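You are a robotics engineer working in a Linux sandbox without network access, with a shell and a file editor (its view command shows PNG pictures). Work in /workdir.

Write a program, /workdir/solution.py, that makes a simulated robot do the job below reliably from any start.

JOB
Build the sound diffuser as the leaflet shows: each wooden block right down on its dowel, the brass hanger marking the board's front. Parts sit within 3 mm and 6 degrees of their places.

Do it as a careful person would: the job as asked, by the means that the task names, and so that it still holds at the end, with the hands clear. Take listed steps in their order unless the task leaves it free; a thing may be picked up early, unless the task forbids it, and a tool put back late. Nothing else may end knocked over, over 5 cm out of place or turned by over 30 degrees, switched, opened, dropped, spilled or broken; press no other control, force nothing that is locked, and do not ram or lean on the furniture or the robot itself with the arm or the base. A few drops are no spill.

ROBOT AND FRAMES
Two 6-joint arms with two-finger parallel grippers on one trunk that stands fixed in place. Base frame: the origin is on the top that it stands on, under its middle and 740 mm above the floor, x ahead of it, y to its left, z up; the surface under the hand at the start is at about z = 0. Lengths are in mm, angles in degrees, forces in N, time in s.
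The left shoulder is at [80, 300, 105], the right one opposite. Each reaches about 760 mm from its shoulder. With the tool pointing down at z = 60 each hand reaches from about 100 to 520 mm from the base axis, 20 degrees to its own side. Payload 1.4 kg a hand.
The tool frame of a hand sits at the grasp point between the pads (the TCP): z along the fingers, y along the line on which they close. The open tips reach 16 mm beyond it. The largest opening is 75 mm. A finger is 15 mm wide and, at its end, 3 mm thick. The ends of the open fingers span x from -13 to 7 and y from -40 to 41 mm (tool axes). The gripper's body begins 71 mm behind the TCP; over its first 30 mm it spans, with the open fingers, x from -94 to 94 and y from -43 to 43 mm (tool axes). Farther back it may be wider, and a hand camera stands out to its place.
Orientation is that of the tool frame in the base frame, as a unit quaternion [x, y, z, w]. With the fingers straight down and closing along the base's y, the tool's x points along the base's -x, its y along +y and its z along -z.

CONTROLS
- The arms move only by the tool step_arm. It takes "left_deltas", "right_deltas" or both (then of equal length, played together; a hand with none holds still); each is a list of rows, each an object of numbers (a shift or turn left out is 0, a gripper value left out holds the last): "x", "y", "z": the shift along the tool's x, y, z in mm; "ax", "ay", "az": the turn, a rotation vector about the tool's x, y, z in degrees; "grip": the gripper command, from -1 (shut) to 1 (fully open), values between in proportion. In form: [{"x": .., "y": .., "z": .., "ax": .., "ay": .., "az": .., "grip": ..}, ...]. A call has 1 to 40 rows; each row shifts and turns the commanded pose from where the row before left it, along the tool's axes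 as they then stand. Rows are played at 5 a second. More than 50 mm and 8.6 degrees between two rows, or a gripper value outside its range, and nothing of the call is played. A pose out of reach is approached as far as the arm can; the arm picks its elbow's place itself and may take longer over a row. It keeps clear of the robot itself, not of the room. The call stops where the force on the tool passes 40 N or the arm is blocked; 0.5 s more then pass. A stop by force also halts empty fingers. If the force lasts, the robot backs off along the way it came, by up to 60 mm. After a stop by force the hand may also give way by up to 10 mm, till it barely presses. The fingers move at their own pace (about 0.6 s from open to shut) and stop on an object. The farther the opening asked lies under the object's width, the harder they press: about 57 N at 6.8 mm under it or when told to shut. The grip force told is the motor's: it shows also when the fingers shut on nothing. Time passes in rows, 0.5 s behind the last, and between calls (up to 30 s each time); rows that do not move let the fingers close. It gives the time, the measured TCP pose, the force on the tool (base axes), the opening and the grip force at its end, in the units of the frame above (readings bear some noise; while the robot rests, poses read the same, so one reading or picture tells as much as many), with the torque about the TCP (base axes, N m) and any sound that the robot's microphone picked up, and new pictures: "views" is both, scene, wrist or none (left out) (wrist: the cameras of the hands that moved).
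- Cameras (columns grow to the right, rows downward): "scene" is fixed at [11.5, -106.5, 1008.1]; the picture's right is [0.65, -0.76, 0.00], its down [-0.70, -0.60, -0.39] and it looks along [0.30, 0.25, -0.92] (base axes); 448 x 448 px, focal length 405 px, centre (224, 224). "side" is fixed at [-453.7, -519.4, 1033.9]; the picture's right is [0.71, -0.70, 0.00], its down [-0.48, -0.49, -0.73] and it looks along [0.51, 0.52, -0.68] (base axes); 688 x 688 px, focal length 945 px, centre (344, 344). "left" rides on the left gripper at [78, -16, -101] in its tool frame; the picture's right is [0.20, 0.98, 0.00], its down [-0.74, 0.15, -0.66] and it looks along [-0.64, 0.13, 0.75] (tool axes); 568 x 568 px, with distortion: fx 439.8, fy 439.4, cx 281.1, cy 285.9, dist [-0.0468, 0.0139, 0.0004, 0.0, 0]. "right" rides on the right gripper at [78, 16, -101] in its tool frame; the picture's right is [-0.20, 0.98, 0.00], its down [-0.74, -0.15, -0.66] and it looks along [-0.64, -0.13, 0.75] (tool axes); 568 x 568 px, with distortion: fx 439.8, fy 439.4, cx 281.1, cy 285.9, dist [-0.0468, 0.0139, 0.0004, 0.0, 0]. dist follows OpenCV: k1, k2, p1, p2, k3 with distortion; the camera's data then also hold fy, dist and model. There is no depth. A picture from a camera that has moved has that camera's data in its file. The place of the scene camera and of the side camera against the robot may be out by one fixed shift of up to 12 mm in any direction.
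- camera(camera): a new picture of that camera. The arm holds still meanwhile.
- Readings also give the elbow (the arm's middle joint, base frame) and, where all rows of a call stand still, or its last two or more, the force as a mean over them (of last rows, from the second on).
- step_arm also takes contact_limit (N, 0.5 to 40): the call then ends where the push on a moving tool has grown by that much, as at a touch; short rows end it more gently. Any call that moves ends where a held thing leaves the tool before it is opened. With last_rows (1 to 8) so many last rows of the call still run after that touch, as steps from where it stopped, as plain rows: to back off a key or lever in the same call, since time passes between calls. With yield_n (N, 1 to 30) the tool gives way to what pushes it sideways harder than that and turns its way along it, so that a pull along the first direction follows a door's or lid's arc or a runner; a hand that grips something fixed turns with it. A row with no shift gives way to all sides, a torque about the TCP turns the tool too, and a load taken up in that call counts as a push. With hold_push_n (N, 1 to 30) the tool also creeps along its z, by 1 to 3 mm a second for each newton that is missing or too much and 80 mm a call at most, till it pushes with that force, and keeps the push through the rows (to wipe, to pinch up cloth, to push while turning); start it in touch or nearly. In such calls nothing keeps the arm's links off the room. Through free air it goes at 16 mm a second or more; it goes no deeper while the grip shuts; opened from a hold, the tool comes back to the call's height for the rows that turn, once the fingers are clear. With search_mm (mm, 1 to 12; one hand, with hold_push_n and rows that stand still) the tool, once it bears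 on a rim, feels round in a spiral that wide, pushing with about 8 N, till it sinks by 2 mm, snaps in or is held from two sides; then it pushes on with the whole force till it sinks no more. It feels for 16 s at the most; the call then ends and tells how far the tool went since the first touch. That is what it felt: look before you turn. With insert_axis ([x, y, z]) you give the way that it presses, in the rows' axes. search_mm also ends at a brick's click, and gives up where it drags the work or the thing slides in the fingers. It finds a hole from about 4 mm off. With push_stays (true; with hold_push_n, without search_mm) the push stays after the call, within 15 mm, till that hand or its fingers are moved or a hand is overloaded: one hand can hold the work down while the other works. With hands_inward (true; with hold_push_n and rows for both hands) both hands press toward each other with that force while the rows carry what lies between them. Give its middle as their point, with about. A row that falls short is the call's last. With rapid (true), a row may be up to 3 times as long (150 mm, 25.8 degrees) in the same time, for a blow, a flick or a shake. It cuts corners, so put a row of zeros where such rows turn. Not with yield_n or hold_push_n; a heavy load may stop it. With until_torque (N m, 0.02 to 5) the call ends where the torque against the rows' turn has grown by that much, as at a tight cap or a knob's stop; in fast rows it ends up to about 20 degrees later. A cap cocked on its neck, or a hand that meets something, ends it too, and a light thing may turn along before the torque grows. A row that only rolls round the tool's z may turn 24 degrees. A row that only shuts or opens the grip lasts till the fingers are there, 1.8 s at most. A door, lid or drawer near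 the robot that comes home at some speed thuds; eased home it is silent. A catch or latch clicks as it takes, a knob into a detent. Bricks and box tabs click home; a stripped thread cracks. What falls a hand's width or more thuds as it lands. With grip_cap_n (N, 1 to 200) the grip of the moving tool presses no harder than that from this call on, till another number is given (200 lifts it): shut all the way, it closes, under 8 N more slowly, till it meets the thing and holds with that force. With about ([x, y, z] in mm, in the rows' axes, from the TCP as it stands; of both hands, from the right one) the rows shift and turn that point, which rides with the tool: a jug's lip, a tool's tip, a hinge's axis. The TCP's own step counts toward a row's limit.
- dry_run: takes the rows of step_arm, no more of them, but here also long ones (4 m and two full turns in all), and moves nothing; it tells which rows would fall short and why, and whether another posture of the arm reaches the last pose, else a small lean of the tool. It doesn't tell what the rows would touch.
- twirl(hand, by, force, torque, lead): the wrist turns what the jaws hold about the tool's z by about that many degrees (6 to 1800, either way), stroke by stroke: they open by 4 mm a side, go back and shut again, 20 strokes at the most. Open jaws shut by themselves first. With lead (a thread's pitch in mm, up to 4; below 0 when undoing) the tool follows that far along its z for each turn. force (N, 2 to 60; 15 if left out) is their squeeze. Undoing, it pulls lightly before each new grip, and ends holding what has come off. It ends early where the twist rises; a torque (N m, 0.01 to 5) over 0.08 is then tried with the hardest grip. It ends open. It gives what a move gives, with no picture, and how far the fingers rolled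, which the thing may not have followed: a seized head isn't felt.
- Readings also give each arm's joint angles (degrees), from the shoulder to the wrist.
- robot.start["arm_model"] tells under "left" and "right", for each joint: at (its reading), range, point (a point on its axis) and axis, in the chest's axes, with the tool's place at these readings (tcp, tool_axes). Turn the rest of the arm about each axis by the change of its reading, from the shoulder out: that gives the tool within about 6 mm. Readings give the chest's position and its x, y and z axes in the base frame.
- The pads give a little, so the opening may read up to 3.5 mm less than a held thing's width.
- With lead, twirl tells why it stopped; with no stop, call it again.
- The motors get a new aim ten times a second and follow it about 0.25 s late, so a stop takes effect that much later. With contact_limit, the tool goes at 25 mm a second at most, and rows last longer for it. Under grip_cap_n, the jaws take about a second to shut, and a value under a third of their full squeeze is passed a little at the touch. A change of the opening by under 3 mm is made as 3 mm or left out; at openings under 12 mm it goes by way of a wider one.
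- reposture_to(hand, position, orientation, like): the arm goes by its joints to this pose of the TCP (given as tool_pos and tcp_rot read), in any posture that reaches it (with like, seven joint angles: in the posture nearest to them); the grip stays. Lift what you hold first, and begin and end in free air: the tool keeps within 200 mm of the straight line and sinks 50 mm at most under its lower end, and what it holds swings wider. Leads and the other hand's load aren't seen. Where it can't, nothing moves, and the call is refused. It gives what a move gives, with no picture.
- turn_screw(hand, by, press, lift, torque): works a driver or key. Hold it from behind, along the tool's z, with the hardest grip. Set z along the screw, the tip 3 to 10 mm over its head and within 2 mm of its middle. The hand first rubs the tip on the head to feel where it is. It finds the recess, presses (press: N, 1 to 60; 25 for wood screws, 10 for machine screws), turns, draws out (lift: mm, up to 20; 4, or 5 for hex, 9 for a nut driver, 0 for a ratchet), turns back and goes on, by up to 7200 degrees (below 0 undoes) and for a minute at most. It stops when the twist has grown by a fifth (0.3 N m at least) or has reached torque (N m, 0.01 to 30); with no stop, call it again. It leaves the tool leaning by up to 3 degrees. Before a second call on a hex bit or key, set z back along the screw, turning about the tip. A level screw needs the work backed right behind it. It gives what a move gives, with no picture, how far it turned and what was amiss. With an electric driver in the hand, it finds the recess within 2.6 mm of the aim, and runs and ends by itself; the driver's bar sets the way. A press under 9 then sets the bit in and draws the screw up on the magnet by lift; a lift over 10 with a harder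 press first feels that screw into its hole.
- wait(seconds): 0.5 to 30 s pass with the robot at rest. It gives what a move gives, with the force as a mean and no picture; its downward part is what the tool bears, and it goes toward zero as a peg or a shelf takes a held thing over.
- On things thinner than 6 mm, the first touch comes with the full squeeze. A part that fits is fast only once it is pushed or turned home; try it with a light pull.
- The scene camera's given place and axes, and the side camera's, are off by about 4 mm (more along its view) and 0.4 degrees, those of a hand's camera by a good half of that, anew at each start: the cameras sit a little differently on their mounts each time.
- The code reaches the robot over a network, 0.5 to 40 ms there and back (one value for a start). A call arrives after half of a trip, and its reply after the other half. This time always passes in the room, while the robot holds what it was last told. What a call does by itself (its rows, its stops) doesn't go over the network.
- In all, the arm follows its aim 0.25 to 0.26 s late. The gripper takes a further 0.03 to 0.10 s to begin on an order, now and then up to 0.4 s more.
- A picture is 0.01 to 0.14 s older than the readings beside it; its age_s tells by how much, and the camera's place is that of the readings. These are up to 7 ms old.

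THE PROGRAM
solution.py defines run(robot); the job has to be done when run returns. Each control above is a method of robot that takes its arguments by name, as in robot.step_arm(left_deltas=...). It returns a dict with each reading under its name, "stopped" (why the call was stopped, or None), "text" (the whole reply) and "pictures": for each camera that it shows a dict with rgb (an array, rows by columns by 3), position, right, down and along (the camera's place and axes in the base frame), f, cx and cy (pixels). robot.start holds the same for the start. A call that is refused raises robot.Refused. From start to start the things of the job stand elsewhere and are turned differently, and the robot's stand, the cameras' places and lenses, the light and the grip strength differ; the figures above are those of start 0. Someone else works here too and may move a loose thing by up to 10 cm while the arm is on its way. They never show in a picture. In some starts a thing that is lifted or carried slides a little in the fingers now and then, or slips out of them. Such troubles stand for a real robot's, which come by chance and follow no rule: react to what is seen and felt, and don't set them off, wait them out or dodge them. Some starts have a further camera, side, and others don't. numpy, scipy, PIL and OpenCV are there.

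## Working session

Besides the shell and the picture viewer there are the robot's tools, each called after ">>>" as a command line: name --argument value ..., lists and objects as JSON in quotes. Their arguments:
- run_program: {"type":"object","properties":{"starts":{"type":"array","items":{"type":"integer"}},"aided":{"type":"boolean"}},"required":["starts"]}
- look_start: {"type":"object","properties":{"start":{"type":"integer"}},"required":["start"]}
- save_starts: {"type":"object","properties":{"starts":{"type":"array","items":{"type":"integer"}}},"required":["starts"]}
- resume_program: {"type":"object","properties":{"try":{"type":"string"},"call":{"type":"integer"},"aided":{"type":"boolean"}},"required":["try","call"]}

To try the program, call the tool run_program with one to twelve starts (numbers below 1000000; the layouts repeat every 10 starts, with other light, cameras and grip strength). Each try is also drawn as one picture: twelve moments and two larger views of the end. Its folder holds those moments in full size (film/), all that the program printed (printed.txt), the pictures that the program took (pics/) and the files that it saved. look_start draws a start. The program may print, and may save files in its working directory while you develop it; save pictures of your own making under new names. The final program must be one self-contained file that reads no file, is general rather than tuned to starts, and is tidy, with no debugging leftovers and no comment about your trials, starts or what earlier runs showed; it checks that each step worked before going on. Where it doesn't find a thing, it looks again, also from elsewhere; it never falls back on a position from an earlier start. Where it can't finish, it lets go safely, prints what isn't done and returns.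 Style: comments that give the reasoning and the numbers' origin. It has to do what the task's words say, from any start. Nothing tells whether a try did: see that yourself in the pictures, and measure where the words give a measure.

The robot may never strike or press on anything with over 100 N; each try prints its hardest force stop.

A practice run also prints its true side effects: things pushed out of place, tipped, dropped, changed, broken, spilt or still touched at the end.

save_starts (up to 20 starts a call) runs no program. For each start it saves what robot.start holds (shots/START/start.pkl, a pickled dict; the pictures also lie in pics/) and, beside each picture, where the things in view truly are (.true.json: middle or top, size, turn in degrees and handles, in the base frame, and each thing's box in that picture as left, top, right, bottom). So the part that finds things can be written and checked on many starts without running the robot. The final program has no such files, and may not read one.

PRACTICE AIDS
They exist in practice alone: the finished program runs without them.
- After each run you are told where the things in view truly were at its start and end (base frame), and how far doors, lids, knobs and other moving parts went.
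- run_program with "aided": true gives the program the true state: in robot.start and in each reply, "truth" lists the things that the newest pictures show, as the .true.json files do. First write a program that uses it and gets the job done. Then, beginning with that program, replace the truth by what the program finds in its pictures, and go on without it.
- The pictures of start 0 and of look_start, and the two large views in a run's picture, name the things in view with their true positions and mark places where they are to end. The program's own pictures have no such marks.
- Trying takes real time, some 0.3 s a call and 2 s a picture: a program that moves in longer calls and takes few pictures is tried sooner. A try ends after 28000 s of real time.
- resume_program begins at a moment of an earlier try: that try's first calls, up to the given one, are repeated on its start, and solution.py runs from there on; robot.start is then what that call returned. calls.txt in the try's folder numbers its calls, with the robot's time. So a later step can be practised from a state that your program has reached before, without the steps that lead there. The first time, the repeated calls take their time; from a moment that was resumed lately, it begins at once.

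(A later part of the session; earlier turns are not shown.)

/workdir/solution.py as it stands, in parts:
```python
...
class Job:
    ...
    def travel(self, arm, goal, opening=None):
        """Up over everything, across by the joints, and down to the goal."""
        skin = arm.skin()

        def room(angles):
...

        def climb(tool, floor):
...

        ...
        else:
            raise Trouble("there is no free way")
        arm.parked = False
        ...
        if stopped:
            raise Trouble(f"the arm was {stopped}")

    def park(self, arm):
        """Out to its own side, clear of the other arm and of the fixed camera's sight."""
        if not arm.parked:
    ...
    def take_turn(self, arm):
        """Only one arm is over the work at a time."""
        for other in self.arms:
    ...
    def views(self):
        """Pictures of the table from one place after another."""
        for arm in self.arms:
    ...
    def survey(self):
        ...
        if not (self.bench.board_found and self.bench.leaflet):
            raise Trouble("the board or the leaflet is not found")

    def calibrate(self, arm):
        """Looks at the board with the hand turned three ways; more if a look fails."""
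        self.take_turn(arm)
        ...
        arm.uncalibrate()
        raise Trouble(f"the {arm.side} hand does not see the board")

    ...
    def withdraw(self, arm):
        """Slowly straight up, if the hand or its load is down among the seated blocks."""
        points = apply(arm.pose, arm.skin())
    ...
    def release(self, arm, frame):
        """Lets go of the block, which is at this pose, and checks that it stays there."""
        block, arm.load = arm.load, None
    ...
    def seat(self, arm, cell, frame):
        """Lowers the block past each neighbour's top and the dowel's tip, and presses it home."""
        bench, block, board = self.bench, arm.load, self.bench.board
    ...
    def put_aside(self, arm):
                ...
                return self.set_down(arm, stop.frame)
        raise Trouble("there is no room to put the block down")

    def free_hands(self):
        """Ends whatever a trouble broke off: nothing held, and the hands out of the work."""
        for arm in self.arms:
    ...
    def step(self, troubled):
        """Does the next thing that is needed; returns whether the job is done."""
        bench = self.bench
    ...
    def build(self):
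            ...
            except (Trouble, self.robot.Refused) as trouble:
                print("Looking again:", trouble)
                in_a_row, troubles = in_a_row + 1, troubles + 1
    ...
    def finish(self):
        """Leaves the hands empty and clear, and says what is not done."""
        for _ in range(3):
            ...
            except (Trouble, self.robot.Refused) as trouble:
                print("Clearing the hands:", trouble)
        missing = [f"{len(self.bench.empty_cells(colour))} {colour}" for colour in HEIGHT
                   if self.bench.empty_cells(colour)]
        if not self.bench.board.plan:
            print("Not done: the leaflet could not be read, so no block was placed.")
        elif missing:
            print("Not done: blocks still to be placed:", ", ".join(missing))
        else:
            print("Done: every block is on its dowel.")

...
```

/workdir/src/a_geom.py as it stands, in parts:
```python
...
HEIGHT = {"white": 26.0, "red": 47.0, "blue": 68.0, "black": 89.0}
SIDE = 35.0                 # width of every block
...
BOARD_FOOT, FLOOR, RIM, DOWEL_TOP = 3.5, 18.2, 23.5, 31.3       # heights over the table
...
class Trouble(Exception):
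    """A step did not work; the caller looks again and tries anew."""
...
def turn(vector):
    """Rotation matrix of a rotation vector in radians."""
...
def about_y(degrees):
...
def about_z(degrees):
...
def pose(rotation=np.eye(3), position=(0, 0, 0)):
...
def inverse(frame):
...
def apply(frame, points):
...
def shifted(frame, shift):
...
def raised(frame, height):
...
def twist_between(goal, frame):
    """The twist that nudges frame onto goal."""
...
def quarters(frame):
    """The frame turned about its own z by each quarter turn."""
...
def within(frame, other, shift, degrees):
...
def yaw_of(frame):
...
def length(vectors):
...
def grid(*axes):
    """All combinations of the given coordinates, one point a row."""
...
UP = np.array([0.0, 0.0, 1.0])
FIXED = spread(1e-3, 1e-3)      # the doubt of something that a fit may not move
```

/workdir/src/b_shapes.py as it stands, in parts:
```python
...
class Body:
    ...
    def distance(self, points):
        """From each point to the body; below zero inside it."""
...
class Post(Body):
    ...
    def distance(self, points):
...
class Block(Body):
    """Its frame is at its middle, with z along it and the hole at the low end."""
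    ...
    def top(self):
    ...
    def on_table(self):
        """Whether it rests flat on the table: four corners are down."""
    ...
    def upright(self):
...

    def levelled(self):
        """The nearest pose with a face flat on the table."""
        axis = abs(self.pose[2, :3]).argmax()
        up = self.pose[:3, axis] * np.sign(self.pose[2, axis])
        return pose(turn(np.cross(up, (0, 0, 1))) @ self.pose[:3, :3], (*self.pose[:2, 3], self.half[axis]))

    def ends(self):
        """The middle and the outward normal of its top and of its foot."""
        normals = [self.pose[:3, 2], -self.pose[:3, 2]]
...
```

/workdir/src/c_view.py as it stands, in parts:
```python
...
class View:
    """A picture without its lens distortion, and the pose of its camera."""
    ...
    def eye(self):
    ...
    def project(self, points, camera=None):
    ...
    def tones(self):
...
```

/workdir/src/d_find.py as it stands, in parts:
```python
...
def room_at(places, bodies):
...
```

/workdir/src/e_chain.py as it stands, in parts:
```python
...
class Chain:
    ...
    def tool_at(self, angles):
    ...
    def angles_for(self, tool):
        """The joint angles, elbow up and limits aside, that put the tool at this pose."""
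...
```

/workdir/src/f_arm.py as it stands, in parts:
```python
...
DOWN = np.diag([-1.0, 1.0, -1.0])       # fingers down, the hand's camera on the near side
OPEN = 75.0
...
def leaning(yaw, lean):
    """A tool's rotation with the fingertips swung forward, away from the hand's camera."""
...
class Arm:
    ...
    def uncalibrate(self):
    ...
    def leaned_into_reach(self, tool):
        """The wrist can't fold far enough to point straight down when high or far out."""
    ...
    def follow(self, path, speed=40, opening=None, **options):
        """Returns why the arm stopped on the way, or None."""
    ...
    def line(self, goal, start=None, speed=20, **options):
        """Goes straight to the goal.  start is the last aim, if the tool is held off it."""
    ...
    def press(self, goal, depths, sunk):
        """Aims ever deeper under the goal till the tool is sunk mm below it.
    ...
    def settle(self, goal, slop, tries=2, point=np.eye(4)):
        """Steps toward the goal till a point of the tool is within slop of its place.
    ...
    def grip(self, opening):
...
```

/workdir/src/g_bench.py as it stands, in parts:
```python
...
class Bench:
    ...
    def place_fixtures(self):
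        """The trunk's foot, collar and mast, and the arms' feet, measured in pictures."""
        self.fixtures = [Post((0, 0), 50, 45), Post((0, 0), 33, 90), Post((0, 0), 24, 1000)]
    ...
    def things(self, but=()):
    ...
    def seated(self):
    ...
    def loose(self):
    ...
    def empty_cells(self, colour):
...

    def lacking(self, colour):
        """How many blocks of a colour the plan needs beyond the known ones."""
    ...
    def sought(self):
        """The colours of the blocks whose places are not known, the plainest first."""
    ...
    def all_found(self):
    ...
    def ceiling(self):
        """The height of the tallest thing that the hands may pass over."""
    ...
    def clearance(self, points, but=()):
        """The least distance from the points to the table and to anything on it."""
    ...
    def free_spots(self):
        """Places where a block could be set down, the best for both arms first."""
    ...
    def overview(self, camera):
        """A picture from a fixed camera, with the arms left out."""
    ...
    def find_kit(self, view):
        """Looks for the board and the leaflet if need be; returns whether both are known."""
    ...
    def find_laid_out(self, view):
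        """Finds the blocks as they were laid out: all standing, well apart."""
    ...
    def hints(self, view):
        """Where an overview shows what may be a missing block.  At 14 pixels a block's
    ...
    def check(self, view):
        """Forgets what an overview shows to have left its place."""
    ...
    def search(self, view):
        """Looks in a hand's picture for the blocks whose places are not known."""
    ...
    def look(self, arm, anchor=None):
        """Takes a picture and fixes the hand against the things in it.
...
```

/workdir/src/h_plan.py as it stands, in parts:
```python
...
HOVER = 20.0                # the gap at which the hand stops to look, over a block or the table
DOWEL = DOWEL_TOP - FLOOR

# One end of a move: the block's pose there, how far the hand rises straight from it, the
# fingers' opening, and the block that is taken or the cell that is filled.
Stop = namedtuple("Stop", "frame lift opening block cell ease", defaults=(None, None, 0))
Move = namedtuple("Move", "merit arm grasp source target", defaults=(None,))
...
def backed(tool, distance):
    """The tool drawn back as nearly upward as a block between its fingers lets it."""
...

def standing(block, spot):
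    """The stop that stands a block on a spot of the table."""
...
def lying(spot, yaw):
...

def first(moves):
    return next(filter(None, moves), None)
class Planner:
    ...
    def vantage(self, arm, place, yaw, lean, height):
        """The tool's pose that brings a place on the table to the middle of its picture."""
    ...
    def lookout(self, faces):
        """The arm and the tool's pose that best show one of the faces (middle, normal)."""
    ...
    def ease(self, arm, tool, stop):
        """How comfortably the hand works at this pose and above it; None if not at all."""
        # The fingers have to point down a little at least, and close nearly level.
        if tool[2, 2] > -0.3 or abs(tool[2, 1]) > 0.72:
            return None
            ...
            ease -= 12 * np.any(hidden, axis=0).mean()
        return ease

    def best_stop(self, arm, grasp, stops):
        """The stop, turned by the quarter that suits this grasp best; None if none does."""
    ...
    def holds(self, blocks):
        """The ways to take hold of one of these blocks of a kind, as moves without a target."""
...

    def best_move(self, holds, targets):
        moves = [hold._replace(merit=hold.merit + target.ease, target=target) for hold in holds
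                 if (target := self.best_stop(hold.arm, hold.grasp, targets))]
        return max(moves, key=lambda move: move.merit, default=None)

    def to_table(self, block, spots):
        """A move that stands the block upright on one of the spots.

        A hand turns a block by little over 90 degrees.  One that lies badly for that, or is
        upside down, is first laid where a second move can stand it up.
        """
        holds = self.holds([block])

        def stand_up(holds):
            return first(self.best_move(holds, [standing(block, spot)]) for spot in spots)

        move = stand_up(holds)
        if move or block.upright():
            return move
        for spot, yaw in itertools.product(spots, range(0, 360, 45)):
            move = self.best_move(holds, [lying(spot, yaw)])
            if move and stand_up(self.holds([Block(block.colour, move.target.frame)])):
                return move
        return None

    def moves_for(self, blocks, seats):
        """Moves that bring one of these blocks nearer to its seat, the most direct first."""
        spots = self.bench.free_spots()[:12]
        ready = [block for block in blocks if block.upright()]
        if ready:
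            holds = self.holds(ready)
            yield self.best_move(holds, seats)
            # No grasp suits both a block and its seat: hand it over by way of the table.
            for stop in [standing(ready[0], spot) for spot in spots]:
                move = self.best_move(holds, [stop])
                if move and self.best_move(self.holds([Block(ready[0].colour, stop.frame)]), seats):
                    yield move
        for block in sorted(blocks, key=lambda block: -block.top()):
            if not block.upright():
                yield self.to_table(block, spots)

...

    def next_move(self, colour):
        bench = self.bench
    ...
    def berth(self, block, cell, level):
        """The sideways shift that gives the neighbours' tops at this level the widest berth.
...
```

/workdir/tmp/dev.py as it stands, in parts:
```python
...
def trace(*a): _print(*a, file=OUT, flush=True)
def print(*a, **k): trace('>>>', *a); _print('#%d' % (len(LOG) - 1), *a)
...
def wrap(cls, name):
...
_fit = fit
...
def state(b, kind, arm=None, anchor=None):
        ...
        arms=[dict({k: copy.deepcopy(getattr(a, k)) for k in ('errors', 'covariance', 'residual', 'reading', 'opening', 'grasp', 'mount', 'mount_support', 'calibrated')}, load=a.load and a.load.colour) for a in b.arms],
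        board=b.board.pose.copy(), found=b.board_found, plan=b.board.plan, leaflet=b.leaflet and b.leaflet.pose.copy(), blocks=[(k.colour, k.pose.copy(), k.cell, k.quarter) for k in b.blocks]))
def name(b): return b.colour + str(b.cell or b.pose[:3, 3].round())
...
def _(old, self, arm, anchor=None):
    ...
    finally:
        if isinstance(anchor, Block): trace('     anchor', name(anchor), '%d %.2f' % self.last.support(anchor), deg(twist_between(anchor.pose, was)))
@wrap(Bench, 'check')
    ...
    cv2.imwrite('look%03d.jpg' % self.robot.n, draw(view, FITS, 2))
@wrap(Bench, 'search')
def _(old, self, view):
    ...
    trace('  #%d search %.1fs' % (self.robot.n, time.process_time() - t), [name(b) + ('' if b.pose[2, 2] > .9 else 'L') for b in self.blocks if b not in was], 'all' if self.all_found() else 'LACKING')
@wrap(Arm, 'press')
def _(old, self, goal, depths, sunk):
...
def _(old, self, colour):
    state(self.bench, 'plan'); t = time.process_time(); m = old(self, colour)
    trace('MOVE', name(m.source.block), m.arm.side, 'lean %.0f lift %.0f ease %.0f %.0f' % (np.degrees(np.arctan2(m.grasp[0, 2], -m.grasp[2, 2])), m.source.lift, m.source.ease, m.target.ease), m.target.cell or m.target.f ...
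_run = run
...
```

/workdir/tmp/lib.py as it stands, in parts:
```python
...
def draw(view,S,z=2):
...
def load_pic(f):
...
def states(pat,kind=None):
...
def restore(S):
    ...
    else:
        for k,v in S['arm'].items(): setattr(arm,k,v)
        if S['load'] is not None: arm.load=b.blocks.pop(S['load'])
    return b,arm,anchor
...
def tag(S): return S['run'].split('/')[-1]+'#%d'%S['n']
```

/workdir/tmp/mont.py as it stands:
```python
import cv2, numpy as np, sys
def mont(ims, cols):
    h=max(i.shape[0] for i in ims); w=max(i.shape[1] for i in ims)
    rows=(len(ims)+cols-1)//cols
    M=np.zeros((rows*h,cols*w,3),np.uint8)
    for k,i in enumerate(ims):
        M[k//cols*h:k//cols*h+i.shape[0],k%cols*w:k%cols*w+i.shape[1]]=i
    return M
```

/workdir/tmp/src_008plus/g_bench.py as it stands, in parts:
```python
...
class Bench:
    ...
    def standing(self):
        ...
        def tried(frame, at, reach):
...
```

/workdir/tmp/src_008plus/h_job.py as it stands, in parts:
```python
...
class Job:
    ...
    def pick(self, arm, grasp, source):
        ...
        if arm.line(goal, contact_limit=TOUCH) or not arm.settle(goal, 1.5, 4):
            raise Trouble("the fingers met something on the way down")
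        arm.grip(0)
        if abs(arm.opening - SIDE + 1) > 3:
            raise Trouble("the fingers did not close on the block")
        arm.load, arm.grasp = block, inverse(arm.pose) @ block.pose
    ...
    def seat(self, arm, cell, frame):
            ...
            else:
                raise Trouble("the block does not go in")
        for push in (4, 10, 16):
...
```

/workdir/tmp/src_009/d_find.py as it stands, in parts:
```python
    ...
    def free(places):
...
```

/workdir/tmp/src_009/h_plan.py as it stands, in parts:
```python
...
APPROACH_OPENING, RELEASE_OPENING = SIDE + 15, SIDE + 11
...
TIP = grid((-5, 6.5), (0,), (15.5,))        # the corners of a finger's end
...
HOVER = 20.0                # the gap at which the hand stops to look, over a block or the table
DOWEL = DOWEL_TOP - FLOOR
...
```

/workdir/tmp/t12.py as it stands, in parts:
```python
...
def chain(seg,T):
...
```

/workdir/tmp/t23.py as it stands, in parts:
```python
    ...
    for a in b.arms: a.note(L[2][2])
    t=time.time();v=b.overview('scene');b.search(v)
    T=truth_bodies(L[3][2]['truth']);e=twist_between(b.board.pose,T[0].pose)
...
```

```bash
cd /workdir; python3 - <<'EOF'
import pickle,glob,re,collections
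for d in sorted(glob.glob('runs/00[89]*')):
    L=pickle.load(open(d+'/log.pkl','rb'));out=[]
    for k,(name,kw,r) in enumerate(L):
        if name=='step_arm' and 'out of reach' in r['text']:
            l=[l for l in r['text'].split('\n') if 'out of reach' in l][0]
            m=re.findall(r'row \d+: ([^;]*); short by ([\d.]+) mm and ([\d.]+)',l);out.append((k,m[-1] if m else l[-80:]))
    if out and not d.endswith('30'): print(d[-12:],len(out),out[:4])
EOF
```

```text
/008_start15 1 [(107, ("the arm would meet the robot's body", '5.0', '0.0'))]
/009_start15 5 [(54, ("the arm would meet the robot's body", '12.0', '0.0')), (55, ("the arm would meet the robot's body", '12.0', '0.0')), (56, ("the arm would meet the robot's body", '12.0', '0.0')), (57, ("the arm would meet the robot's body", '12.0', '0.0'))]
/009_start27 16 [(34, ("the arm would meet the robot's body", '9.0', '0.0')), (36, ("the arm would meet the robot's body", '13.0', '2.0')), (38, ("the arm would meet the robot's body", '13.0', '2.0')), (40, ("the arm would meet the robot's body", '13.0', '2.0'))]
```

```bash
cd /workdir && cat > src/i_job.py <<'EOF'

# --------------------------------------------------------------------------------------
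# Doing the job
# --------------------------------------------------------------------------------------
TOUCH = 18.0                # N; the joints' friction alone reads as up to 15
NUDGES = np.array([(0, 0, 0), (0, 0, 0), (1, 0, 0), (-1, 0, 0), (0, 1, 0), (0, -1, 0)])
MOST_STEPS, MOST_TROUBLES = 120, 9      # in all (undisturbed: about 20), and in a row
ROUNDS = grid((430, 290, 150), (-230, -90, 50, 190, 330), (0,))     # looks that cover the table


class Job:
    def __init__(self, robot):
        self.robot, self.bench = robot, Bench(robot)
        self.arms, self.planner = self.bench.arms, Planner(self.bench)
        self.active = None      # the arm that is at work

    # ----- getting about -----
    def route(self, arm, goal):
        """Joint angles that lead up over everything, across, and down to the goal."""
        skin = arm.skin()

        def room(angles):
            return self.bench.clearance(apply(arm.tool_at(angles), skin))

        def climb(tool, floor):
            poses = [tool]
            while (lack := floor - apply(poses[-1], skin)[:, 2].min()) > 1 and len(poses) < 20:
                poses.append(arm.leaned_into_reach(raised(poses[-1], min(20, lack))))
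            return [arm.angles_for(tool) for tool in poses]

        # If the trunk or the leaflet is in the direct way, go by the middle of the arm's reach.
        middle = pose(leaning(-20 * arm.sign, 5), (300, 200 * arm.sign, 150))
        for detours, margin in itertools.product(([], [middle]), (14, 29, 44)):
            floor = self.bench.ceiling() + margin
            up, down = climb(arm.pose, floor), climb(goal, floor)[::-1]
            corners = [up[-1], *[climb(tool, floor)[-1] for tool in detours], down[0]]
            across = [angles for start, end in zip(corners, corners[1:]) for angles in
                      np.linspace(start, end, 2 + int(abs(end - start).max() / 0.08))[1:]]
            if min(map(room, across)) > min(10, room(up[-1]), room(down[0])) - 1:
                return np.array([*up, *across, *down[1:]])
        raise Trouble("there is no free way")

    def travel(self, arm, goal, opening=None):
        path, arm.parked = self.route(arm, goal), False
        stopped = arm.follow(path, opening=opening)
        if stopped:
            raise Trouble(f"the arm was {stopped}")
        # The robot halts an arm short of its own body; the way back is the one sure to be free.
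        if not within(arm.pose, goal, 30, 12):
            arm.follow([arm.angles, *path[length(path - arm.angles).argmin()::-1]])
            raise Trouble("the arm did not get there")

    def park(self, arm):
        """Out to its own side, clear of the other arm and of the fixed camera's sight."""
        if not arm.parked:
            self.travel(arm, pose(leaning(25 * arm.sign, 5), (280, 400 * arm.sign, 155)))
            arm.parked = True

    def take_turn(self, arm):
        """Only one arm is over the work at a time."""
        for other in self.arms:
            if other is not arm:
                self.park(other)
        self.active = arm

    # ----- finding and calibrating -----
    def look_at(self, faces, anchor=None):
        """A hand's view of one of the faces (middle, normal); None if no hand gets there."""
        arm, tool = self.planner.lookout(faces)
        if not arm:
            return None
        self.planner.tried.append((arm, tool))
        self.take_turn(arm)
        self.travel(arm, tool, OPEN)
        return self.bench.look(arm, anchor)

    def views(self, scene):
        """Pictures of the table from one place after another."""
        yield scene
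        if "side" in self.robot.start["pictures"]:
            yield self.bench.overview("side")
        yield from filter(None, (self.look_at([(place, UP)]) for place in ROUNDS))

    def calibrate(self, arm):
        """Looks at the board with the hand turned three ways; more if a look fails."""
        bench, good = self.bench, 0
        self.take_turn(arm)
        for yaw, lean, height in ((-45, 10, 60), (0, 10, 45), (-90, 5, 45),
                                  (-25, 20, 70), (-65, 15, 50), (20, 5, 55)):
            tool = self.planner.vantage(arm, bench.board.pose[:3, 3], yaw * arm.sign, lean, height)
            try:
                self.travel(arm, tool, OPEN)
                bench.look(arm, bench.board)
            except Trouble:
                continue
            arm.calibrated, good = True, good + 1
            if good == 3:
                return bench.place_fixtures()
        arm.uncalibrate()
        raise Trouble(f"the {arm.side} hand does not see the board")

    def survey(self):
        """Brings what is known about the table up to date."""
        bench = self.bench
        for arm in self.arms:
            self.park(arm)
        scene = bench.overview("scene")
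        bench.check(scene)
        if not any(map(bench.find_kit, self.views(scene))):
            raise Trouble("the board or the leaflet is not found")
        if not bench.blocks:
            bench.find_laid_out(scene)
        for arm in self.arms:
            if not arm.calibrated:
                self.calibrate(arm)
        for place in itertools.chain(bench.hints(scene), ROUNDS):
            if bench.sought() and (view := self.look_at([(place, UP)])):
                bench.search(view)
        for block in bench.loose() * 2:     # two looks at most
            if not (block.upright() or block.hole_known) and block in bench.blocks:
                self.look_at(block.ends(), block)

    # ----- handling -----
    def pick(self, arm, grasp, source):
        bench, block = self.bench, source.block
        block.pose, known = source.frame, len(bench.blocks)
        self.travel(arm, backed(block.pose @ grasp, source.lift), source.opening)
        for _ in range(3):
            bench.look(arm, block)
            if block.cell or not within(block.pose, source.frame, 20, 30):
                raise Trouble("the block does not lie as it was thought to")
            goal = block.pose @ grasp
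            if within(backed(goal, source.lift), arm.pose, 10, 5):
                break
            arm.line(backed(goal, source.lift))
        bench.check(bench.overview("scene"))
        if len(bench.blocks) < known or not bench.board_found:
            raise Trouble("something has been moved")       # it may be in the hand's way now

        arm.settle(backed(goal, source.lift - HOVER + 6), 2.5)
        if arm.line(goal, contact_limit=TOUCH) or not arm.settle(goal, 1.5, 4):
            raise Trouble("the fingers met something on the way down")
        bench.blocks.remove(block)
        arm.grip(0)
        if abs(arm.opening - SIDE + 1) > 3:     # the pads give by about 1 mm
            raise Trouble("the fingers did not close on the block")
        arm.load, arm.grasp = block, inverse(arm.pose) @ block.pose
        arm.grasp[1, 3] = 0                     # the fingers have centred it

    def withdraw(self, arm):
        """Slowly straight up, if the hand or its load is down among the seated blocks."""
        points = apply(arm.pose, arm.skin())
        tops = [block.top() for block in self.bench.seated() if block.distance(points).min() < 5]
        if self.bench.board.distance(points).min() < DOWEL:
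            tops.append(DOWEL_TOP)
        if tops and max(tops) + 8 > points[:, 2].min():
            arm.line(raised(arm.pose, max(tops) + 8 - points[:, 2].min()), speed=10)

    def release(self, arm, frame):
        """Lets go of the block, which is at this pose, and checks that it stays there."""
        block, arm.load = arm.load, None
        block.pose = frame
        self.bench.blocks.append(block)
        arm.grip(RELEASE_OPENING)
        arm.line(raised(arm.pose, block.top() + 15 - apply(arm.pose, TIP)[:, 2].min()))
        self.bench.look(arm, block)

    def set_down(self, arm, frame):
        self.withdraw(arm)
        self.travel(arm, raised(frame, HOVER) @ inverse(arm.grasp))
        self.bench.look(arm)
        arm.settle(raised(frame, 5) @ inverse(arm.grasp), 3)
        arm.press(frame @ inverse(arm.grasp), (4, 12), -1.5)
        self.release(arm, shifted(frame, twist_between(arm.pose @ arm.grasp, frame)[:3] * (1, 1, 0)))

    def seat(self, arm, cell, frame):
        """Lowers the block past each neighbour's top and the dowel's tip, and presses it home."""
        bench, block, board = self.bench, arm.load, self.bench.board
        quarter = next(quarter for quarter in quarters(np.eye(4))
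                       if within(board.seat(cell) @ quarter, frame, np.inf, 45))
        to_foot = pose(position=(0, 0, -block.height / 2))

        def tool_for(level, above, nudge=0):
            shift = self.planner.berth(block, cell, level) + nudge + (0, 0, level + above)
            return shifted(board.seat(cell) @ quarter, shift) @ inverse(arm.grasp)

        def line_up(level, nudge):
            # The hole's chamfer takes up about 1.5 mm.
            slop = 0.8 if level == DOWEL else 1.2
            arm.settle(tool_for(level, 5, nudge), slop, 3, arm.grasp @ to_foot)

        def goes_home():
            arm.press(tool_for(0, 0), (5, 12, 20), -0.8)
            return (arm.pose @ arm.grasp)[2, 3] - board.seat(cell)[2, 3] < 3

        levels = self.planner.levels(cell)
        self.travel(arm, tool_for(levels[0], 14))
        bench.look(arm, board)
        seen_from = arm.pose[2, 3]
        for level in levels:
            for attempt, nudge in enumerate(NUDGES):
                line_up(level, nudge)
                if attempt or seen_from - arm.pose[2, 3] > 25:      # errors grow with the way
                    bench.look(arm, board)
                    seen_from = arm.pose[2, 3]
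                    line_up(level, nudge)
                if arm.press(tool_for(level, 0, nudge), (8, 14), 3) and (level > DOWEL or goes_home()):
                    break
            else:
                raise Trouble("the block does not go in")
        self.release(arm, board.seat(cell) @ quarter)

    def put_aside(self, arm):
        """Puts the held block on the table, standing if it can, so that it can be taken anew."""
        spots, self.planner.least_room = self.bench.free_spots(), 2
        stops = [standing(arm.load, spot) for spot in spots] \
            + [lying(spot, yaw) for spot in spots for yaw in range(0, 360, 45)]
        stop = first(self.planner.best_stop(arm, inverse(arm.grasp), [stop]) for stop in stops)
        if not stop:
            raise Trouble("there is no room to put the block down")
        self.set_down(arm, stop.frame)

    def let_go(self, arm):
        """The last resort: straight down till the block rests on something, and open."""
        depth = apply(arm.pose, arm.skin())[:, 2].min()
        arm.line(raised(arm.pose, -depth), contact_limit=TOUCH)
        arm.load = None
        arm.grip(RELEASE_OPENING)
        arm.line(raised(arm.pose, 60))

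    def free_hands(self):
        """Ends whatever a trouble broke off: nothing held, and the hands out of the work."""
        for arm in self.arms:
            if arm.load:
                self.put_aside(arm)
            elif arm.shut:
                arm.grip(arm.opening + 12)
            self.withdraw(arm)
            self.park(arm)

    # ----- the whole job -----
    def step(self, troubled):
        """Does the next thing that is needed; returns whether the job is done."""
        bench = self.bench
        if troubled:
            self.free_hands()
        if troubled or not bench.all_found() or not bench.unfinished():
            self.survey()
        if not bench.unfinished():
            return True
        move = self.planner.next_move(bench.unfinished()[0])
        self.take_turn(move.arm)
        self.pick(move.arm, move.grasp, move.source)
        if move.target.cell:
            self.seat(move.arm, move.target.cell, move.target.frame)
        else:
            self.set_down(move.arm, move.target.frame)
        return False

    def build(self):
        troubles = 0
        for _ in range(MOST_STEPS):
            try:
                if self.step(troubles > 0):
                    return
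                troubles = 0
            except (Trouble, self.robot.Refused) as trouble:
                print("Looking again:", trouble)
                troubles += 1
                if troubles == MOST_TROUBLES:
                    return
                if self.active:
                    self.planner.tried.append((self.active, self.active.pose))
                    if troubles % 4 == 0:       # the fault may lie in what the arm has learnt
                        self.active.uncalibrate()

    def finish(self):
        """Leaves the hands empty and clear, and says what is not done."""
        for attempt in range(4):
            try:
                for arm in self.arms:
                    if arm.load and attempt > 1:
                        self.let_go(arm)
                self.free_hands()
                break
            except (Trouble, self.robot.Refused) as trouble:
                print("Clearing the hands:", trouble)
        missing = [f"{len(self.bench.empty_cells(colour))} {colour}" for colour in self.bench.unfinished()]
        if not self.bench.board.plan:
            print("Not done: the leaflet could not be read, so no block was placed.")
        elif missing:
            print("Not done: blocks still to be placed:", ", ".join(missing))
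        else:
            print("Done: every block is on its dowel.")


def run(robot):
    job = Job(robot)
    try:
        job.build()
    finally:
        job.finish()
EOF
python3 - <<'EOF'
s=open('/workdir/src/g_bench.py').read()
s=s.replace('''    def lacking(self, colour):''','''    def unfinished(self):
        """The colours that are still to be placed, in the leaflet's order."""
        return [colour for colour in HEIGHT if self.empty_cells(colour)]

    def lacking(self, colour):''')
open('/workdir/src/g_bench.py','w').write(s)
s=open('/workdir/tmp/dev.py').read()
old=s[s.index("@wrap(Bench, 'search')"):s.index("@wrap(Arm, 'press')")]
new='''def lie(b): return name(b) + ('' if b.upright() else ' ax%s%s%s' % (b.pose[:3, 2].round(2) * 10, '' if b.on_table() else ' stray', ' hk' * b.hole_known))
for _n in ('search', 'find_laid_out'):
    @wrap(Bench, _n)
    def _(old, self, view):
        state(self, 'search'); was = list(self.blocks); t = time.process_time(); old(self, view); new = [b for b in self.blocks if b not in was]
        trace('  #%d search %.1fs' % (self.robot.n, time.process_time() - t), [lie(b) for b in new], 'all' if self.all_found() else 'LACKING')
        if new: cv2.imwrite('found%03d.jpg' % self.robot.n, draw(view, [_fit(view, FIXED, [copy.copy(b)], (2,), self.things([b])) for b in new]))
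@wrap(Planner, 'lookout')
def _(old, self, faces):
    arm, tool = old(self, faces); trace('LOOKOUT', faces[0][0], len(faces), arm and (arm.side, tool[:3, 3], round(yaw_of(tool @ pose(DOWN))))); return arm, tool
_hole = shows_hole
def shows_hole(view, end, screens):
    r = _hole(view, end, screens)
    if r is not None and (r or end[2, 2] < .9): trace('     hole', r, end[:3, 3], end[:3, 2] * 10)
    return r
'''
s=s.replace(old,new)
s=s.replace("trace('     anchor', name(anchor),","trace('     anchor', lie(anchor),").replace("trace('MOVE', name(m.source.block),","trace('MOVE', lie(m.source.block),")
s=s.replace("m.target.cell or m.target.frame[:3, 3],","m.target.cell or (m.target.frame[:3, 3], m.target.frame[2, 2].round()),")
s=s.replace("blocks=[(k.colour, k.pose.copy(), k.cell, k.quarter) for k in b.blocks]","blocks=[(k.colour, k.pose.copy(), k.cell, k.quarter) for k in b.blocks], truth=b.robot.truth")
open('/workdir/tmp/dev.py','w').write(s)
s=open('/workdir/tmp/lib.py').read()
s=s.replace("    else:\n        for k,v in S['arm'].items()","        b.place_fixtures()\n    else:\n        for k,v in S['arm'].items()")
open('/workdir/tmp/lib.py','w').write(s)
s=open('/workdir/tmp/t23.py').read()
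s=s.replace("b.search(v)","b.find_kit(v);b.find_laid_out(v)")
open('/workdir/tmp/t23.py','w').write(s)
EOF
cd tmp; export OMP_NUM_THREADS=1; (python3 t23.py '00[78]*' zz > o0.txt 2>&1 &); python3 t23.py '009*' zz; sleep 20; cat o0.txt
```

```text
09_start10 True 14 14 7.1s maxerr 1.8 [0, 0, 0, 0]
09_start11 True 14 14 8.3s maxerr 1.0 [0, 0, 0, 0]
09_start15 True 14 14 6.4s maxerr 5.0 [0, 0, 0, 0]
09_start22 True 14 14 8.0s maxerr 2.2 [0, 0, 0, 0]
09_start23 True 14 14 7.6s maxerr 3.2 [0, 0, 0, 0]
09_start24 True 14 14 10.8s maxerr 2.2 [0, 0, 0, 0]
09_start27 True 14 14 9.0s maxerr 2.5 [0, 0, 0, 0]
09_start29 True 14 14 8.4s maxerr 3.5 [0, 0, 0, 0]
09_start30 True 14 14 8.4s maxerr 3.2 [0, 0, 0, 0]
009_start5 True 14 14 8.3s maxerr 3.4 [0, 0, 0, 0]
009_start6 True 14 14 8.7s maxerr 1.8 [0, 0, 0, 0]
009_start8 True 14 14 7.5s maxerr 2.2 [0, 0, 0, 0]
```

```bash
cd /workdir/tmp; cat o0.txt; cat > t34.py <<'EOF'
# righting plans for random fallen poses
from lib import *
SS=states('009*','plan');rng=np.random.default_rng(int(sys.argv[1]));res=[]
for k in rng.permutation(len(SS))[:int(sys.argv[2])]:
    S=SS[k];S['file']=None;b,_,_=restore(S);c=b.unfinished()[0];bl=[x for x in b.loose() if x.colour==c]
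    if not bl: continue
    f=sorted(glob.glob(S['run']+'/pics/*scene.png'))[1];v=View(load_pic(f));b.bare=v,np.ones(v.rgb.shape[:2])
    x=bl[0];kind=rng.choice(['lie','lie','lie','down'])
    for y in bl[1:]:   # the other blocks of that colour are taken as seated
        y.cell=b.empty_cells(c)[0];y.pose=b.board.seat(y.cell)
    p0=x.pose[:2,3].copy()
    for _ in range(200):
        p=p0+rng.normal(size=2)*35
        x.pose=pose(about_z(rng.uniform(0,360))@about_y(90),(*p,17.5)) if kind=='lie' else pose(about_z(rng.uniform(0,360))@about_y(180),(*p,x.height/2))
        P=apply(x.pose,x.skin())
        if room_at(P,b.things([x])).min()>1: break
    else: continue
    pl=Planner(b);t=time.time();log=[];start=x.pose.copy();lo=pl.lookout(x.ends())[0]
    for step in range(8):
        try: m=pl.next_move(c)
        except Trouble as e: log.append('FAIL');break
        y=m.source.block;y.pose=m.target.frame;src=m.source.frame@m.grasp;tg=m.target.frame@m.grasp
        log.append('%s%s %.0f/%.0f e%.0f,%.0f'%('X' if y is x else 'n',m.arm.side[0],np.degrees(np.arccos(-src[2,2]))*np.sign(-src[2,0]),np.degrees(np.arccos(-tg[2,2]))*np.sign(-tg[2,0]),m.source.ease,m.target.ease))
        if x.upright(): break
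    res.append(x.upright());print(tag(S),c,kind,start[:2,3].round(),round(yaw_of(start@pose(about_y(-90)))),bool(lo),'%.0fs'%(time.time()-t),log,flush=True)
print(sum(res),len(res))
EOF
cat > t35.py <<'EOF'
from lib import *
for pat,true in (('009_start24',(161,199)),('009_start30',(120,-82))):
    S=[S for S in states(pat,'search') if S['file'].endswith('scene.png') and len(S['blocks'])==13]
    for S in S[-4:-1] if pat.endswith('24') else S[-1:]:
        b,_,_=restore(S);v=b.overview('scene');t=time.time();print(tag(S),true,b.sought(),[p.round() for p in b.hints(v)],time.time()-t)
vals=[]
SS=states('009*','look')
for k in np.random.default_rng(0).permutation(len(SS))[:260]:
    S=SS[k]
    if S['anchor'] in (None,'board'): continue
    b,arm,an=restore(S);b.search=lambda v:None;b.appraise=lambda v,x:None
    try: v=b.look(arm,an)
    except Trouble: continue
    end=an.pose@pose(position=(0,0,an.height/2));h=shows_hole(v,end,b.things([an]))
    circle=np.array([about_z(a)[:,0] for a in range(0,360,20)]);T=v.tones()
    i,o=(np.median(v.pick(T,v.project(apply(end,np.vstack([circle*r for r in rr])))),0) for rr in ((1,2,3),(8,10,12)))
    vals.append((an.colour,h,length(i-o)))
for c in HEIGHT:
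    d=[v for v in vals if v[0]==c];print(c,len(d),sum(v[1] is None for v in d),np.sort([v[2] for v in d if v[1] is not None])[-5:])
EOF
export OMP_NUM_THREADS=1; (timeout 500 python3 t35.py > o0.txt 2>&1 &); timeout 500 python3 t34.py 0 40; cat o0.txt
```

```text
007_start1 True 14 14 9.4s maxerr 1.9 [0, 0, 0, 0]
007_start2 True 14 14 8.2s maxerr 1.4 [0, 0, 0, 0]
007_start3 True 14 14 5.8s maxerr 1.2 [0, 0, 0, 0]
007_start4 True 14 14 8.3s maxerr 2.3 [0, 0, 0, 0]
008_start0 True 14 14 7.4s maxerr 2.3 [0, 0, 0, 0]
08_start10 True 14 14 8.3s maxerr 1.9 [0, 0, 0, 0]
08_start11 True 14 14 9.5s maxerr 1.0 [0, 0, 0, 0]
08_start12 True 14 14 8.7s maxerr 3.2 [0, 0, 0, 0]
08_start13 True 14 14 8.1s maxerr 2.4 [0, 0, 0, 0]
08_start14 True 14 14 9.4s maxerr 2.2 [0, 0, 0, 0]
08_start15 True 14 14 8.7s maxerr 5.0 [0, 0, 0, 0]
008_start5 True 14 14 7.7s maxerr 3.4 [0, 0, 0, 0]
008_start6 True 14 14 7.9s maxerr 1.8 [0, 0, 0, 0]
008_start7 True 14 14 8.9s maxerr 2.2 [0, 0, 0, 0]
008_start8 True 14 14 7.1s maxerr 2.2 [0, 0, 0, 0]
008_start9 True 14 14 10.1s maxerr 2.0 [0, 0, 0, 0]
009_start22#152 red lie [302. -90.] -7 True 13s ['Xr 20/20 e8,15', 'Xl -40/50 e7,15']
009_start24#486 (161, 199) ['black'] [array([162., 209.,  18.]), array([ 46., 232.,  44.]), array([  43., -213.,   45.])] 31.53476572036743
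009_start24#494 (161, 199) ['black'] [array([162., 209.,  18.]), array([  47., -202.,   66.]), array([335.,  85.,  78.])] 29.635854244232178
009_start24#498 (161, 199) ['black'] [array([162., 209.,  18.]), array([  46., -207.,   44.]), array([ 71., 250.,  45.])] 34.66239285469055
009_start30#394 (120, -82) ['black'] [array([ 134., -104.,   45.]), array([351.,   3.,  78.]), array([334.,   8.,  17.])] 11.32803463935852
white 29 0 [0.03 0.03 0.03 0.04 0.24]
red 21 0 [0.03 0.03 0.04 0.05 0.06]
blue 35 1 [0.09 0.14 0.17 0.18 0.21]
black 29 1 [0.03 0.03 0.09 0.13 0.3 ]
```

```bash
cd /workdir/tmp; cat > t36.py <<'EOF'
from lib import *
S=states('009_start22','plan')[3];S['file']=None;b,_,_=restore(S);b.blocks=[];b.board.pose=shifted(b.board.pose,(2000,0,0))
pl=Planner(b);pl.least_room,pl.opening=4,50
spots=[np.array([300,0,0.]),np.array([300,120,0.]),np.array([250,-150,0.])]
for c in HEIGHT:
  for p in ((300,0),(400,-150),(200,180)):
    out=[];t=time.time()
    for yaw in range(0,360,45):
        x=Block(c,lying(np.array([*p,0.]),yaw).frame);h=pl.holds([x]);m=first(pl.best_move(h,[standing(x,s)]) for s in spots)
        if m: src=m.source.frame@m.grasp;tg=m.target.frame@m.grasp
        out.append('%d:'%len(h)+('--' if not m else '%s%.0f/%.0f e%.0f,%.0f'%(m.arm.side[0],np.degrees(np.arccos(-src[2,2]))*np.sign(-src[2,0]),np.degrees(np.arccos(-tg[2,2]))*np.sign(-tg[2,0]),m.source.ease,m.target.ease)))
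    print(c,p,'%.1fs'%((time.time()-t)/8),out,flush=True)
EOF
OMP_NUM_THREADS=1 timeout 550 python3 t36.py
```

```text
white (300, 0) 2.6s ['100:--', '126:--', '66:--', '134:--', '100:--', '126:--', '66:--', '134:--']
white (400, -150) 1.7s ['36:--', '36:--', '82:--', '90:--', '36:--', '36:--', '82:--', '90:--']
white (200, 180) 1.5s ['66:--', '102:--', '72:--', '24:--', '66:--', '102:--', '72:--', '24:--']
red (300, 0) 1.5s ['100:--', '124:l-40/50 e15,15', '64:--', '134:r-40/50 e12,15', '100:r-40/50 e15,15', '124:--', '64:--', '134:r-40/50 e15,15']
red (400, -150) 1.5s ['34:--', '34:--', '80:--', '90:r-40/50 e15,15', '34:--', '34:--', '80:r-40/50 e15,15', '90:--']
red (200, 180) 1.5s ['66:--', '100:l-40/50 e15,15', '72:l-40/50 e15,15', '22:--', '66:l-40/50 e15,15', '100:l-40/50 e15,15', '72:--', '22:--']
blue (300, 0) 1.7s ['98:--', '124:l-40/50 e15,15', '64:l40/-50 e13,13', '132:r-40/50 e13,15', '98:r-40/50 e14,15', '124:r40/-50 e13,15', '64:r40/-50 e13,15', '132:r-40/50 e15,15']
blue (400, -150) 1.4s ['34:--', '34:--', '80:l40/-50 e13,13', '90:r-40/50 e15,15', '34:r40/-50 e13,15', '34:r40/-50 e13,15', '80:r-40/50 e15,15', '90:--']
blue (200, 180) 1.5s ['66:l-30/60 e12,13', '102:l-40/50 e15,15', '74:l-40/50 e15,15', '36:--', '66:l-40/50 e15,15', '102:l-40/50 e15,15', '74:r40/-50 e13,15', '36:r-40/50 e15,15']
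black (300, 0) 1.5s ['99:--', '126:l-40/50 e15,15', '64:l40/-50 e13,13', '128:r-40/50 e13,15', '99:r-40/50 e14,15', '126:r40/-50 e13,15', '64:r40/-50 e13,15', '128:r-40/50 e15,15']
black (400, -150) 1.3s ['38:--', '34:--', '79:l40/-50 e10,13', '91:r-40/50 e15,15', '38:r40/-50 e13,15', '34:r40/-50 e13,15', '79:r-40/50 e15,15', '91:r-20/70 e12,12']
black (200, 180) 1.3s ['70:l-20/70 e14,13', '98:l-40/50 e15,15', '80:l-40/50 e15,15', '44:--', '70:l-40/50 e15,15', '98:l-40/50 e15,15', '80:r30/-60 e14,15', '44:r-30/60 e15,15']
```

```bash
cd /workdir && python3 - <<'EOF'
s=open('src/h_plan.py').read()
old=s[s.index('def standing(block, spot):'):s.index('def first(moves):')]
new='''def on_spot(block, spot, pitch=0, yaws=(0,), tilt=0):
    """The stops that put a block on a spot of the table: standing, or lying at a pitch of 90."""
    for yaw, off in itertools.product(yaws, {0, tilt, -tilt}):
        model = Block(block.colour, pose(about_z(yaw) @ about_y(pitch + off), spot))
        yield Stop(raised(model.pose, -model.corners()[:, 2].min()), HOVER, RELEASE_OPENING,
                   ease=-abs(off) / 5)


'''
s=s.replace(old,new)
s=s.replace('''DOWEL = DOWEL_TOP - FLOOR
''','''DOWEL = DOWEL_TOP - FLOOR
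# A squat block, gripped close to the table, leaves the hand no room for a full quarter
# turn.  It may be let go on an edge, tilted by about half of what would tip it over.
TILT = {"white": 20, "red": 10, "blue": 0, "black": 0}
''')
s=s.replace('''        if tool[2, 2] > -0.3 or abs(tool[2, 1]) > 0.72:''','''        if tool[2, 2] > -0.3 or abs(tool[2, 1]) > (0.72 if stop.block else 0.1):''')
s=s.replace('''        # The fingers have to point down a little at least, and close nearly level.''','''        # The fingers have to point down a little at least, and to open level.''')
s=s.replace("        return ease\n\n    def best_stop","        return ease + stop.ease\n\n    def best_stop")
old=s[s.index('    def best_move(self, holds, targets):'):s.index('    def next_move(self, colour):')]
new='''    def best_move(self, holds, targets):
        targets = list(targets)
        moves = [hold._replace(merit=hold.merit + target.ease, target=target) for hold in holds
                 if (target := self.best_stop(hold.arm, hold.grasp, targets))]
        return max(moves, key=lambda move: move.merit, default=None)

    def to_table(self, block, spots):
        """A move that stands the block upright on one of the spots.

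        A hand turns a block by little over 90 degrees.  One that lies badly for that, or is
        upside down, is first laid where a second move can stand it up.
        """
        holds, tilt = self.holds([block]), TILT[block.colour]
        if block.upright():
            return first(self.best_move(holds, on_spot(block, spot)) for spot in spots)

        def stand_up(holds, spots):
            return first(self.best_move(holds, on_spot(block, spot, 0, range(0, 180, 45), tilt))
                         for spot in spots)

        def lay_down(spot, yaw):
            move = self.best_move(holds, on_spot(block, spot, 90, [yaw], tilt))
            laid = move and Block(block.colour, Block(block.colour, move.target.frame).levelled())
            return move if laid and stand_up(self.holds([laid]), [spot]) else None

        return stand_up(holds, spots) or \\
            first(lay_down(spot, yaw) for spot in spots for yaw in range(0, 360, 45))

    def moves_for(self, blocks, seats):
        """Moves that bring one of these blocks nearer to its seat, the most direct first."""
        spots = self.bench.free_spots()[:10]
        ready = [block for block in blocks if block.upright()]
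        if ready:
            holds = self.holds(ready)
            yield self.best_move(holds, seats)
            # No grasp suits both a block and its seat: hand it over by way of the table.
            for spot in spots:
                move = self.best_move(holds, on_spot(ready[0], spot))
                if move and self.best_move(self.holds([Block(ready[0].colour, move.target.frame)]), seats):
                    yield move
        for block in sorted(blocks, key=lambda block: -block.top()):
            if not block.upright():
                yield self.to_table(block, spots)

    def clearing_moves(self, blocks, seats):
        """Moves that take a neighbour of these blocks, or of their seats, out of the way."""
        places = np.array([block.pose for block in blocks] + [seat.frame for seat in seats])[:, :2, 3]

        def gap(place):
            return length(places - place[:2]).min()

        def gain(other):
            """What its absence would open up: a whole move, or at least more holds."""
            self.absent = other
            holds = [hold for block in blocks for hold in self.holds([block])]
            whole = self.best_move([hold for hold in holds if hold.source.block.upright()], seats)
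            self.absent = None
            return bool(whole), len(holds), -gap(other.pose[:3, 3])

        near = [other for other in self.bench.loose()
                if other not in blocks and gap(other.pose[:3, 3]) < 120]
        spots = [spot for spot in self.bench.free_spots() if gap(spot) > 130][:8]
        for other in sorted(near, key=gain, reverse=True):
            yield self.to_table(other, spots)

'''
s=s.replace(old,new)
open('src/h_plan.py','w').write(s)
s=open('src/b_shapes.py').read()
old=s[s.index('    def levelled(self):'):s.index('    def ends(self):')]
new='''    def levelled(self):
        """The pose in which it comes to rest when it is let go on its lowest edge."""
        axis, corner = abs(self.pose[2, :3]).argmax(), min(self.corners(), key=lambda point: point[2])
        fall = turn(np.cross(self.pose[:3, axis] * np.sign(self.pose[2, axis]), UP))
        middle = corner + fall @ (self.pose[:3, 3] - corner)
        return pose(fall @ self.pose[:3, :3], (*middle[:2], self.half[axis]))

'''
s=s.replace(old,new)
open('src/b_shapes.py','w').write(s)
s=open('src/i_job.py').read()
old=s[s.index("        stops = [standing(arm.load, spot)"):s.index('        if not stop:\n            raise Trouble("there is no room')]
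new='''        block, grasp = arm.load, inverse(arm.grasp)
        ways = ((0, [0], 0), (0, range(0, 180, 45), TILT[block.colour]), (90, range(0, 360, 45), TILT[block.colour]))
        stop = first(self.planner.best_stop(arm, grasp, on_spot(block, spot, *way))
                     for way in ways for spot in spots)
'''
s=s.replace(old,new)
s=s.replace('''        self.release(arm, shifted(frame, twist_between(arm.pose @ arm.grasp, frame)[:3] * (1, 1, 0)))
''','''        self.release(arm, Block(arm.load.colour, arm.pose @ arm.grasp).levelled())
''')
open('src/i_job.py','w').write(s)
s=open('tmp/t34.py').read()
s=s.replace("y.pose=m.target.frame;","y.pose=Block(y.colour,m.target.frame).levelled();")
open('tmp/t34.py','w').write(s)
EOF
cd tmp; export OMP_NUM_THREADS=1; (timeout 500 python3 t34.py 1 40 > o0.txt 2>&1 &); timeout 500 python3 t34.py 0 40; cat o0.txt
```

```text
009_start22#152 red lie [302. -90.] -7 True 21s ['Xr 20/20 e8,15', 'Xl -40/40 e7,8']
009_start8#96 white lie [380. 176.] -8 True 24s ['Xl 10/10 e13,15', 'Xl 30/-40 e14,11']
009_start30#278 blue lie [ 215. -142.] 68 True 5s ['Xl 40/-50 e12,7']
009_start10#78 white lie [337. 256.] 180 True 16s ['nl 8/8 e15,15', 'Xl 30/-40 e14,11']
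009_start8#192 red lie [338. 182.] 140 True 13s ['Xl 40/-40 e13,7']
009_start5#147 white down [275. 223.] 142 True 22s ['Xl -30/40 e4,3', 'Xr -30/40 e6,7']
009_start23#16 white lie [240. -30.] -31 True 11s ['Xr 30/-40 e7,8']
009_start29#188 blue lie [414. 395.] -132 True 5s ['Xl 40/-50 e8,8']
009_start24#93 white down [212. 210.] -117 True 18s ['Xl -30/40 e11,11', 'Xl -30/40 e13,9']
009_start24#436 black lie [364. -29.] -152 True 4s ['Xl -40/50 e15,15']
009_start24#502 black lie [274. -36.] -13 True 4s ['Xr -20/70 e9,13']
009_start11#143 red lie [ 147. -155.] -143 True 14s ['Xl 10/10 e6,14', 'Xl -30/50 e11,13']
009_start30#138 white down [297. 253.] 23 True 52s ['Xl -40/30 e8,4', 'Xr -40/30 e14,10']
009_start30#133 white lie [317. 210.] -2 True 3s ['FAIL']
009_start24#38 white down [204. -70.] 152 True 15s ['Xr 40/-30 e1,7', 'Xl -30/40 e10,4']
009_start8#233 blue lie [512.  74.] -76 True 42s ['Xl 20/20 e14,13', 'Xl 40/-50 e13,7']
009_start5#141 white down [322. 152.] -73 True 20s ['Xl -40/30 e6,9', 'Xr -30/40 e6,7']
009_start23#102 white lie [349. 208.] -165 True 4s ['Xl 30/-40 e9,11']
009_start8#256 blue lie [437.  94.] 0 True 44s ['Xl 0/0 e10,15', 'Xr 40/-50 e13,7']
009_start6#305 black lie [ 382. -169.] -107 True 4s ['Xr -40/50 e14,15']
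009_start22#157 red lie [291. -68.] -9 True 17s ['Xr 10/10 e12,15', 'Xl -40/40 e7,8']
009_start22#98 white lie [364. 252.] 106 True 4s ['Xl 30/-40 e14,8']
009_start8#35 white lie [373. 167.] 34 True 31s ['nl 8/8 e15,15', 'nl 8/8 e15,15', 'nl 32/32 e15,15', 'nl 16/16 e15,15', 'Xl -20/50 e5,2']
009_start10#292 blue lie [122.  44.] 154 True 32s ['Xl 30/30 e14,14', 'Xl -40/50 e15,15']
009_start29#166 blue lie [442. 310.] 44 True 14s ['Xl 30/30 e14,13', 'Xl 30/-60 e8,7']
009_start24#344 black lie [ 422. -161.] -37 True 15s ['Xr 20/20 e15,15', 'Xl 40/-50 e13,15']
009_start23#164 red down [150. -61.] -104 True 20s ['Xr 50/-40 e15,15', 'Xr -40/50 e12,15']
009_start24#381 black lie [ 400. -129.] 6 True 18s ['Xr 20/20 e15,15', 'Xl 40/-50 e13,15']
009_start11#111 white lie [71. 79.] 103 True 6s ['Xl 40/-30 e13,4']
009_start5#257 blue lie [245. -71.] -34 True 4s ['Xr -30/60 e14,13']
009_start10#378 black lie [425. -63.] 131 True 23s ['Xr 0/0 e13,15', 'Xl 30/-60 e14,7']
009_start24#462 black down [368. -20.] -22 True 14s ['Xr 50/-40 e15,15', 'Xl 40/-50 e13,15']
009_start10#105 white down [305. 235.] 35 True 13s ['Xr 40/-30 e7,11', 'Xr -30/40 e13,10']
009_start8#309 black down [ 440. -208.] 12 True 22s ['Xr 70/-20 e13,13', 'Xr 40/-50 e13,15']
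009_start27#169 white lie [307. -96.] 56 True 8s ['Xl -30/40 e11,10']
009_start30#173 red lie [162. -39.] 78 True 81s ['Xl 10/10 e15,15', 'Xl 40/-40 e10,9']
009_start24#159 red lie [ 256. -145.] -42 True 5s ['Xr -40/50 e14,15']
009_start11#33 white lie [124.  20.] 22 True 11s ['nl 8/8 e15,15', 'Xl -30/40 e11,10']
009_start29#262 black lie [ 426. -136.] -89 True 3s ['Xr -40/50 e15,15']
009_start11#16 white down [132.  49.] 122 True 24s ['Xl -30/40 e11,11', 'Xr 40/-30 e12,8']
009_start23#16 white lie [128. -25.] -26 True 15s ['Xr 10/10 e13,15', 'Xl -30/40 e7,3']
009_start29#38 white lie [313. -22.] 168 True 14s ['Xr 30/-40 e8,10']
009_start30#133 white lie [340. 222.] -138 True 84s ['Xl 10/30 e15,11', 'Xr 30/-40 e14,11']
009_start15#49 white lie [335. 176.] -30 True 50s ['nl 0/0 e15,15', 'Xl 20/20 e15,15', 'Xr -30/40 e12,4']
009_start23#53 white lie [226. 194.] 59 True 11s ['nl 16/16 e15,15', 'Xl -40/30 e6,4']
009_start22#185 red down [295. -70.] -128 True 20s ['Xr 40/-40 e14,5', 'Xl -30/50 e12,13']
009_start24#77 white lie [252. 268.] -88 True 5s ['Xl -30/40 e11,10']
009_start10#192 red lie [ 163. -151.] -162 True 12s ['Xr 40/-40 e13,13']
009_start27#16 white lie [ 298. -113.] -59 True 6s ['Xr 40/-30 e8,9']
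009_start29#320 black lie [ 492. -113.] -137 True 4s ['Xr 40/-50 e13,15']
```

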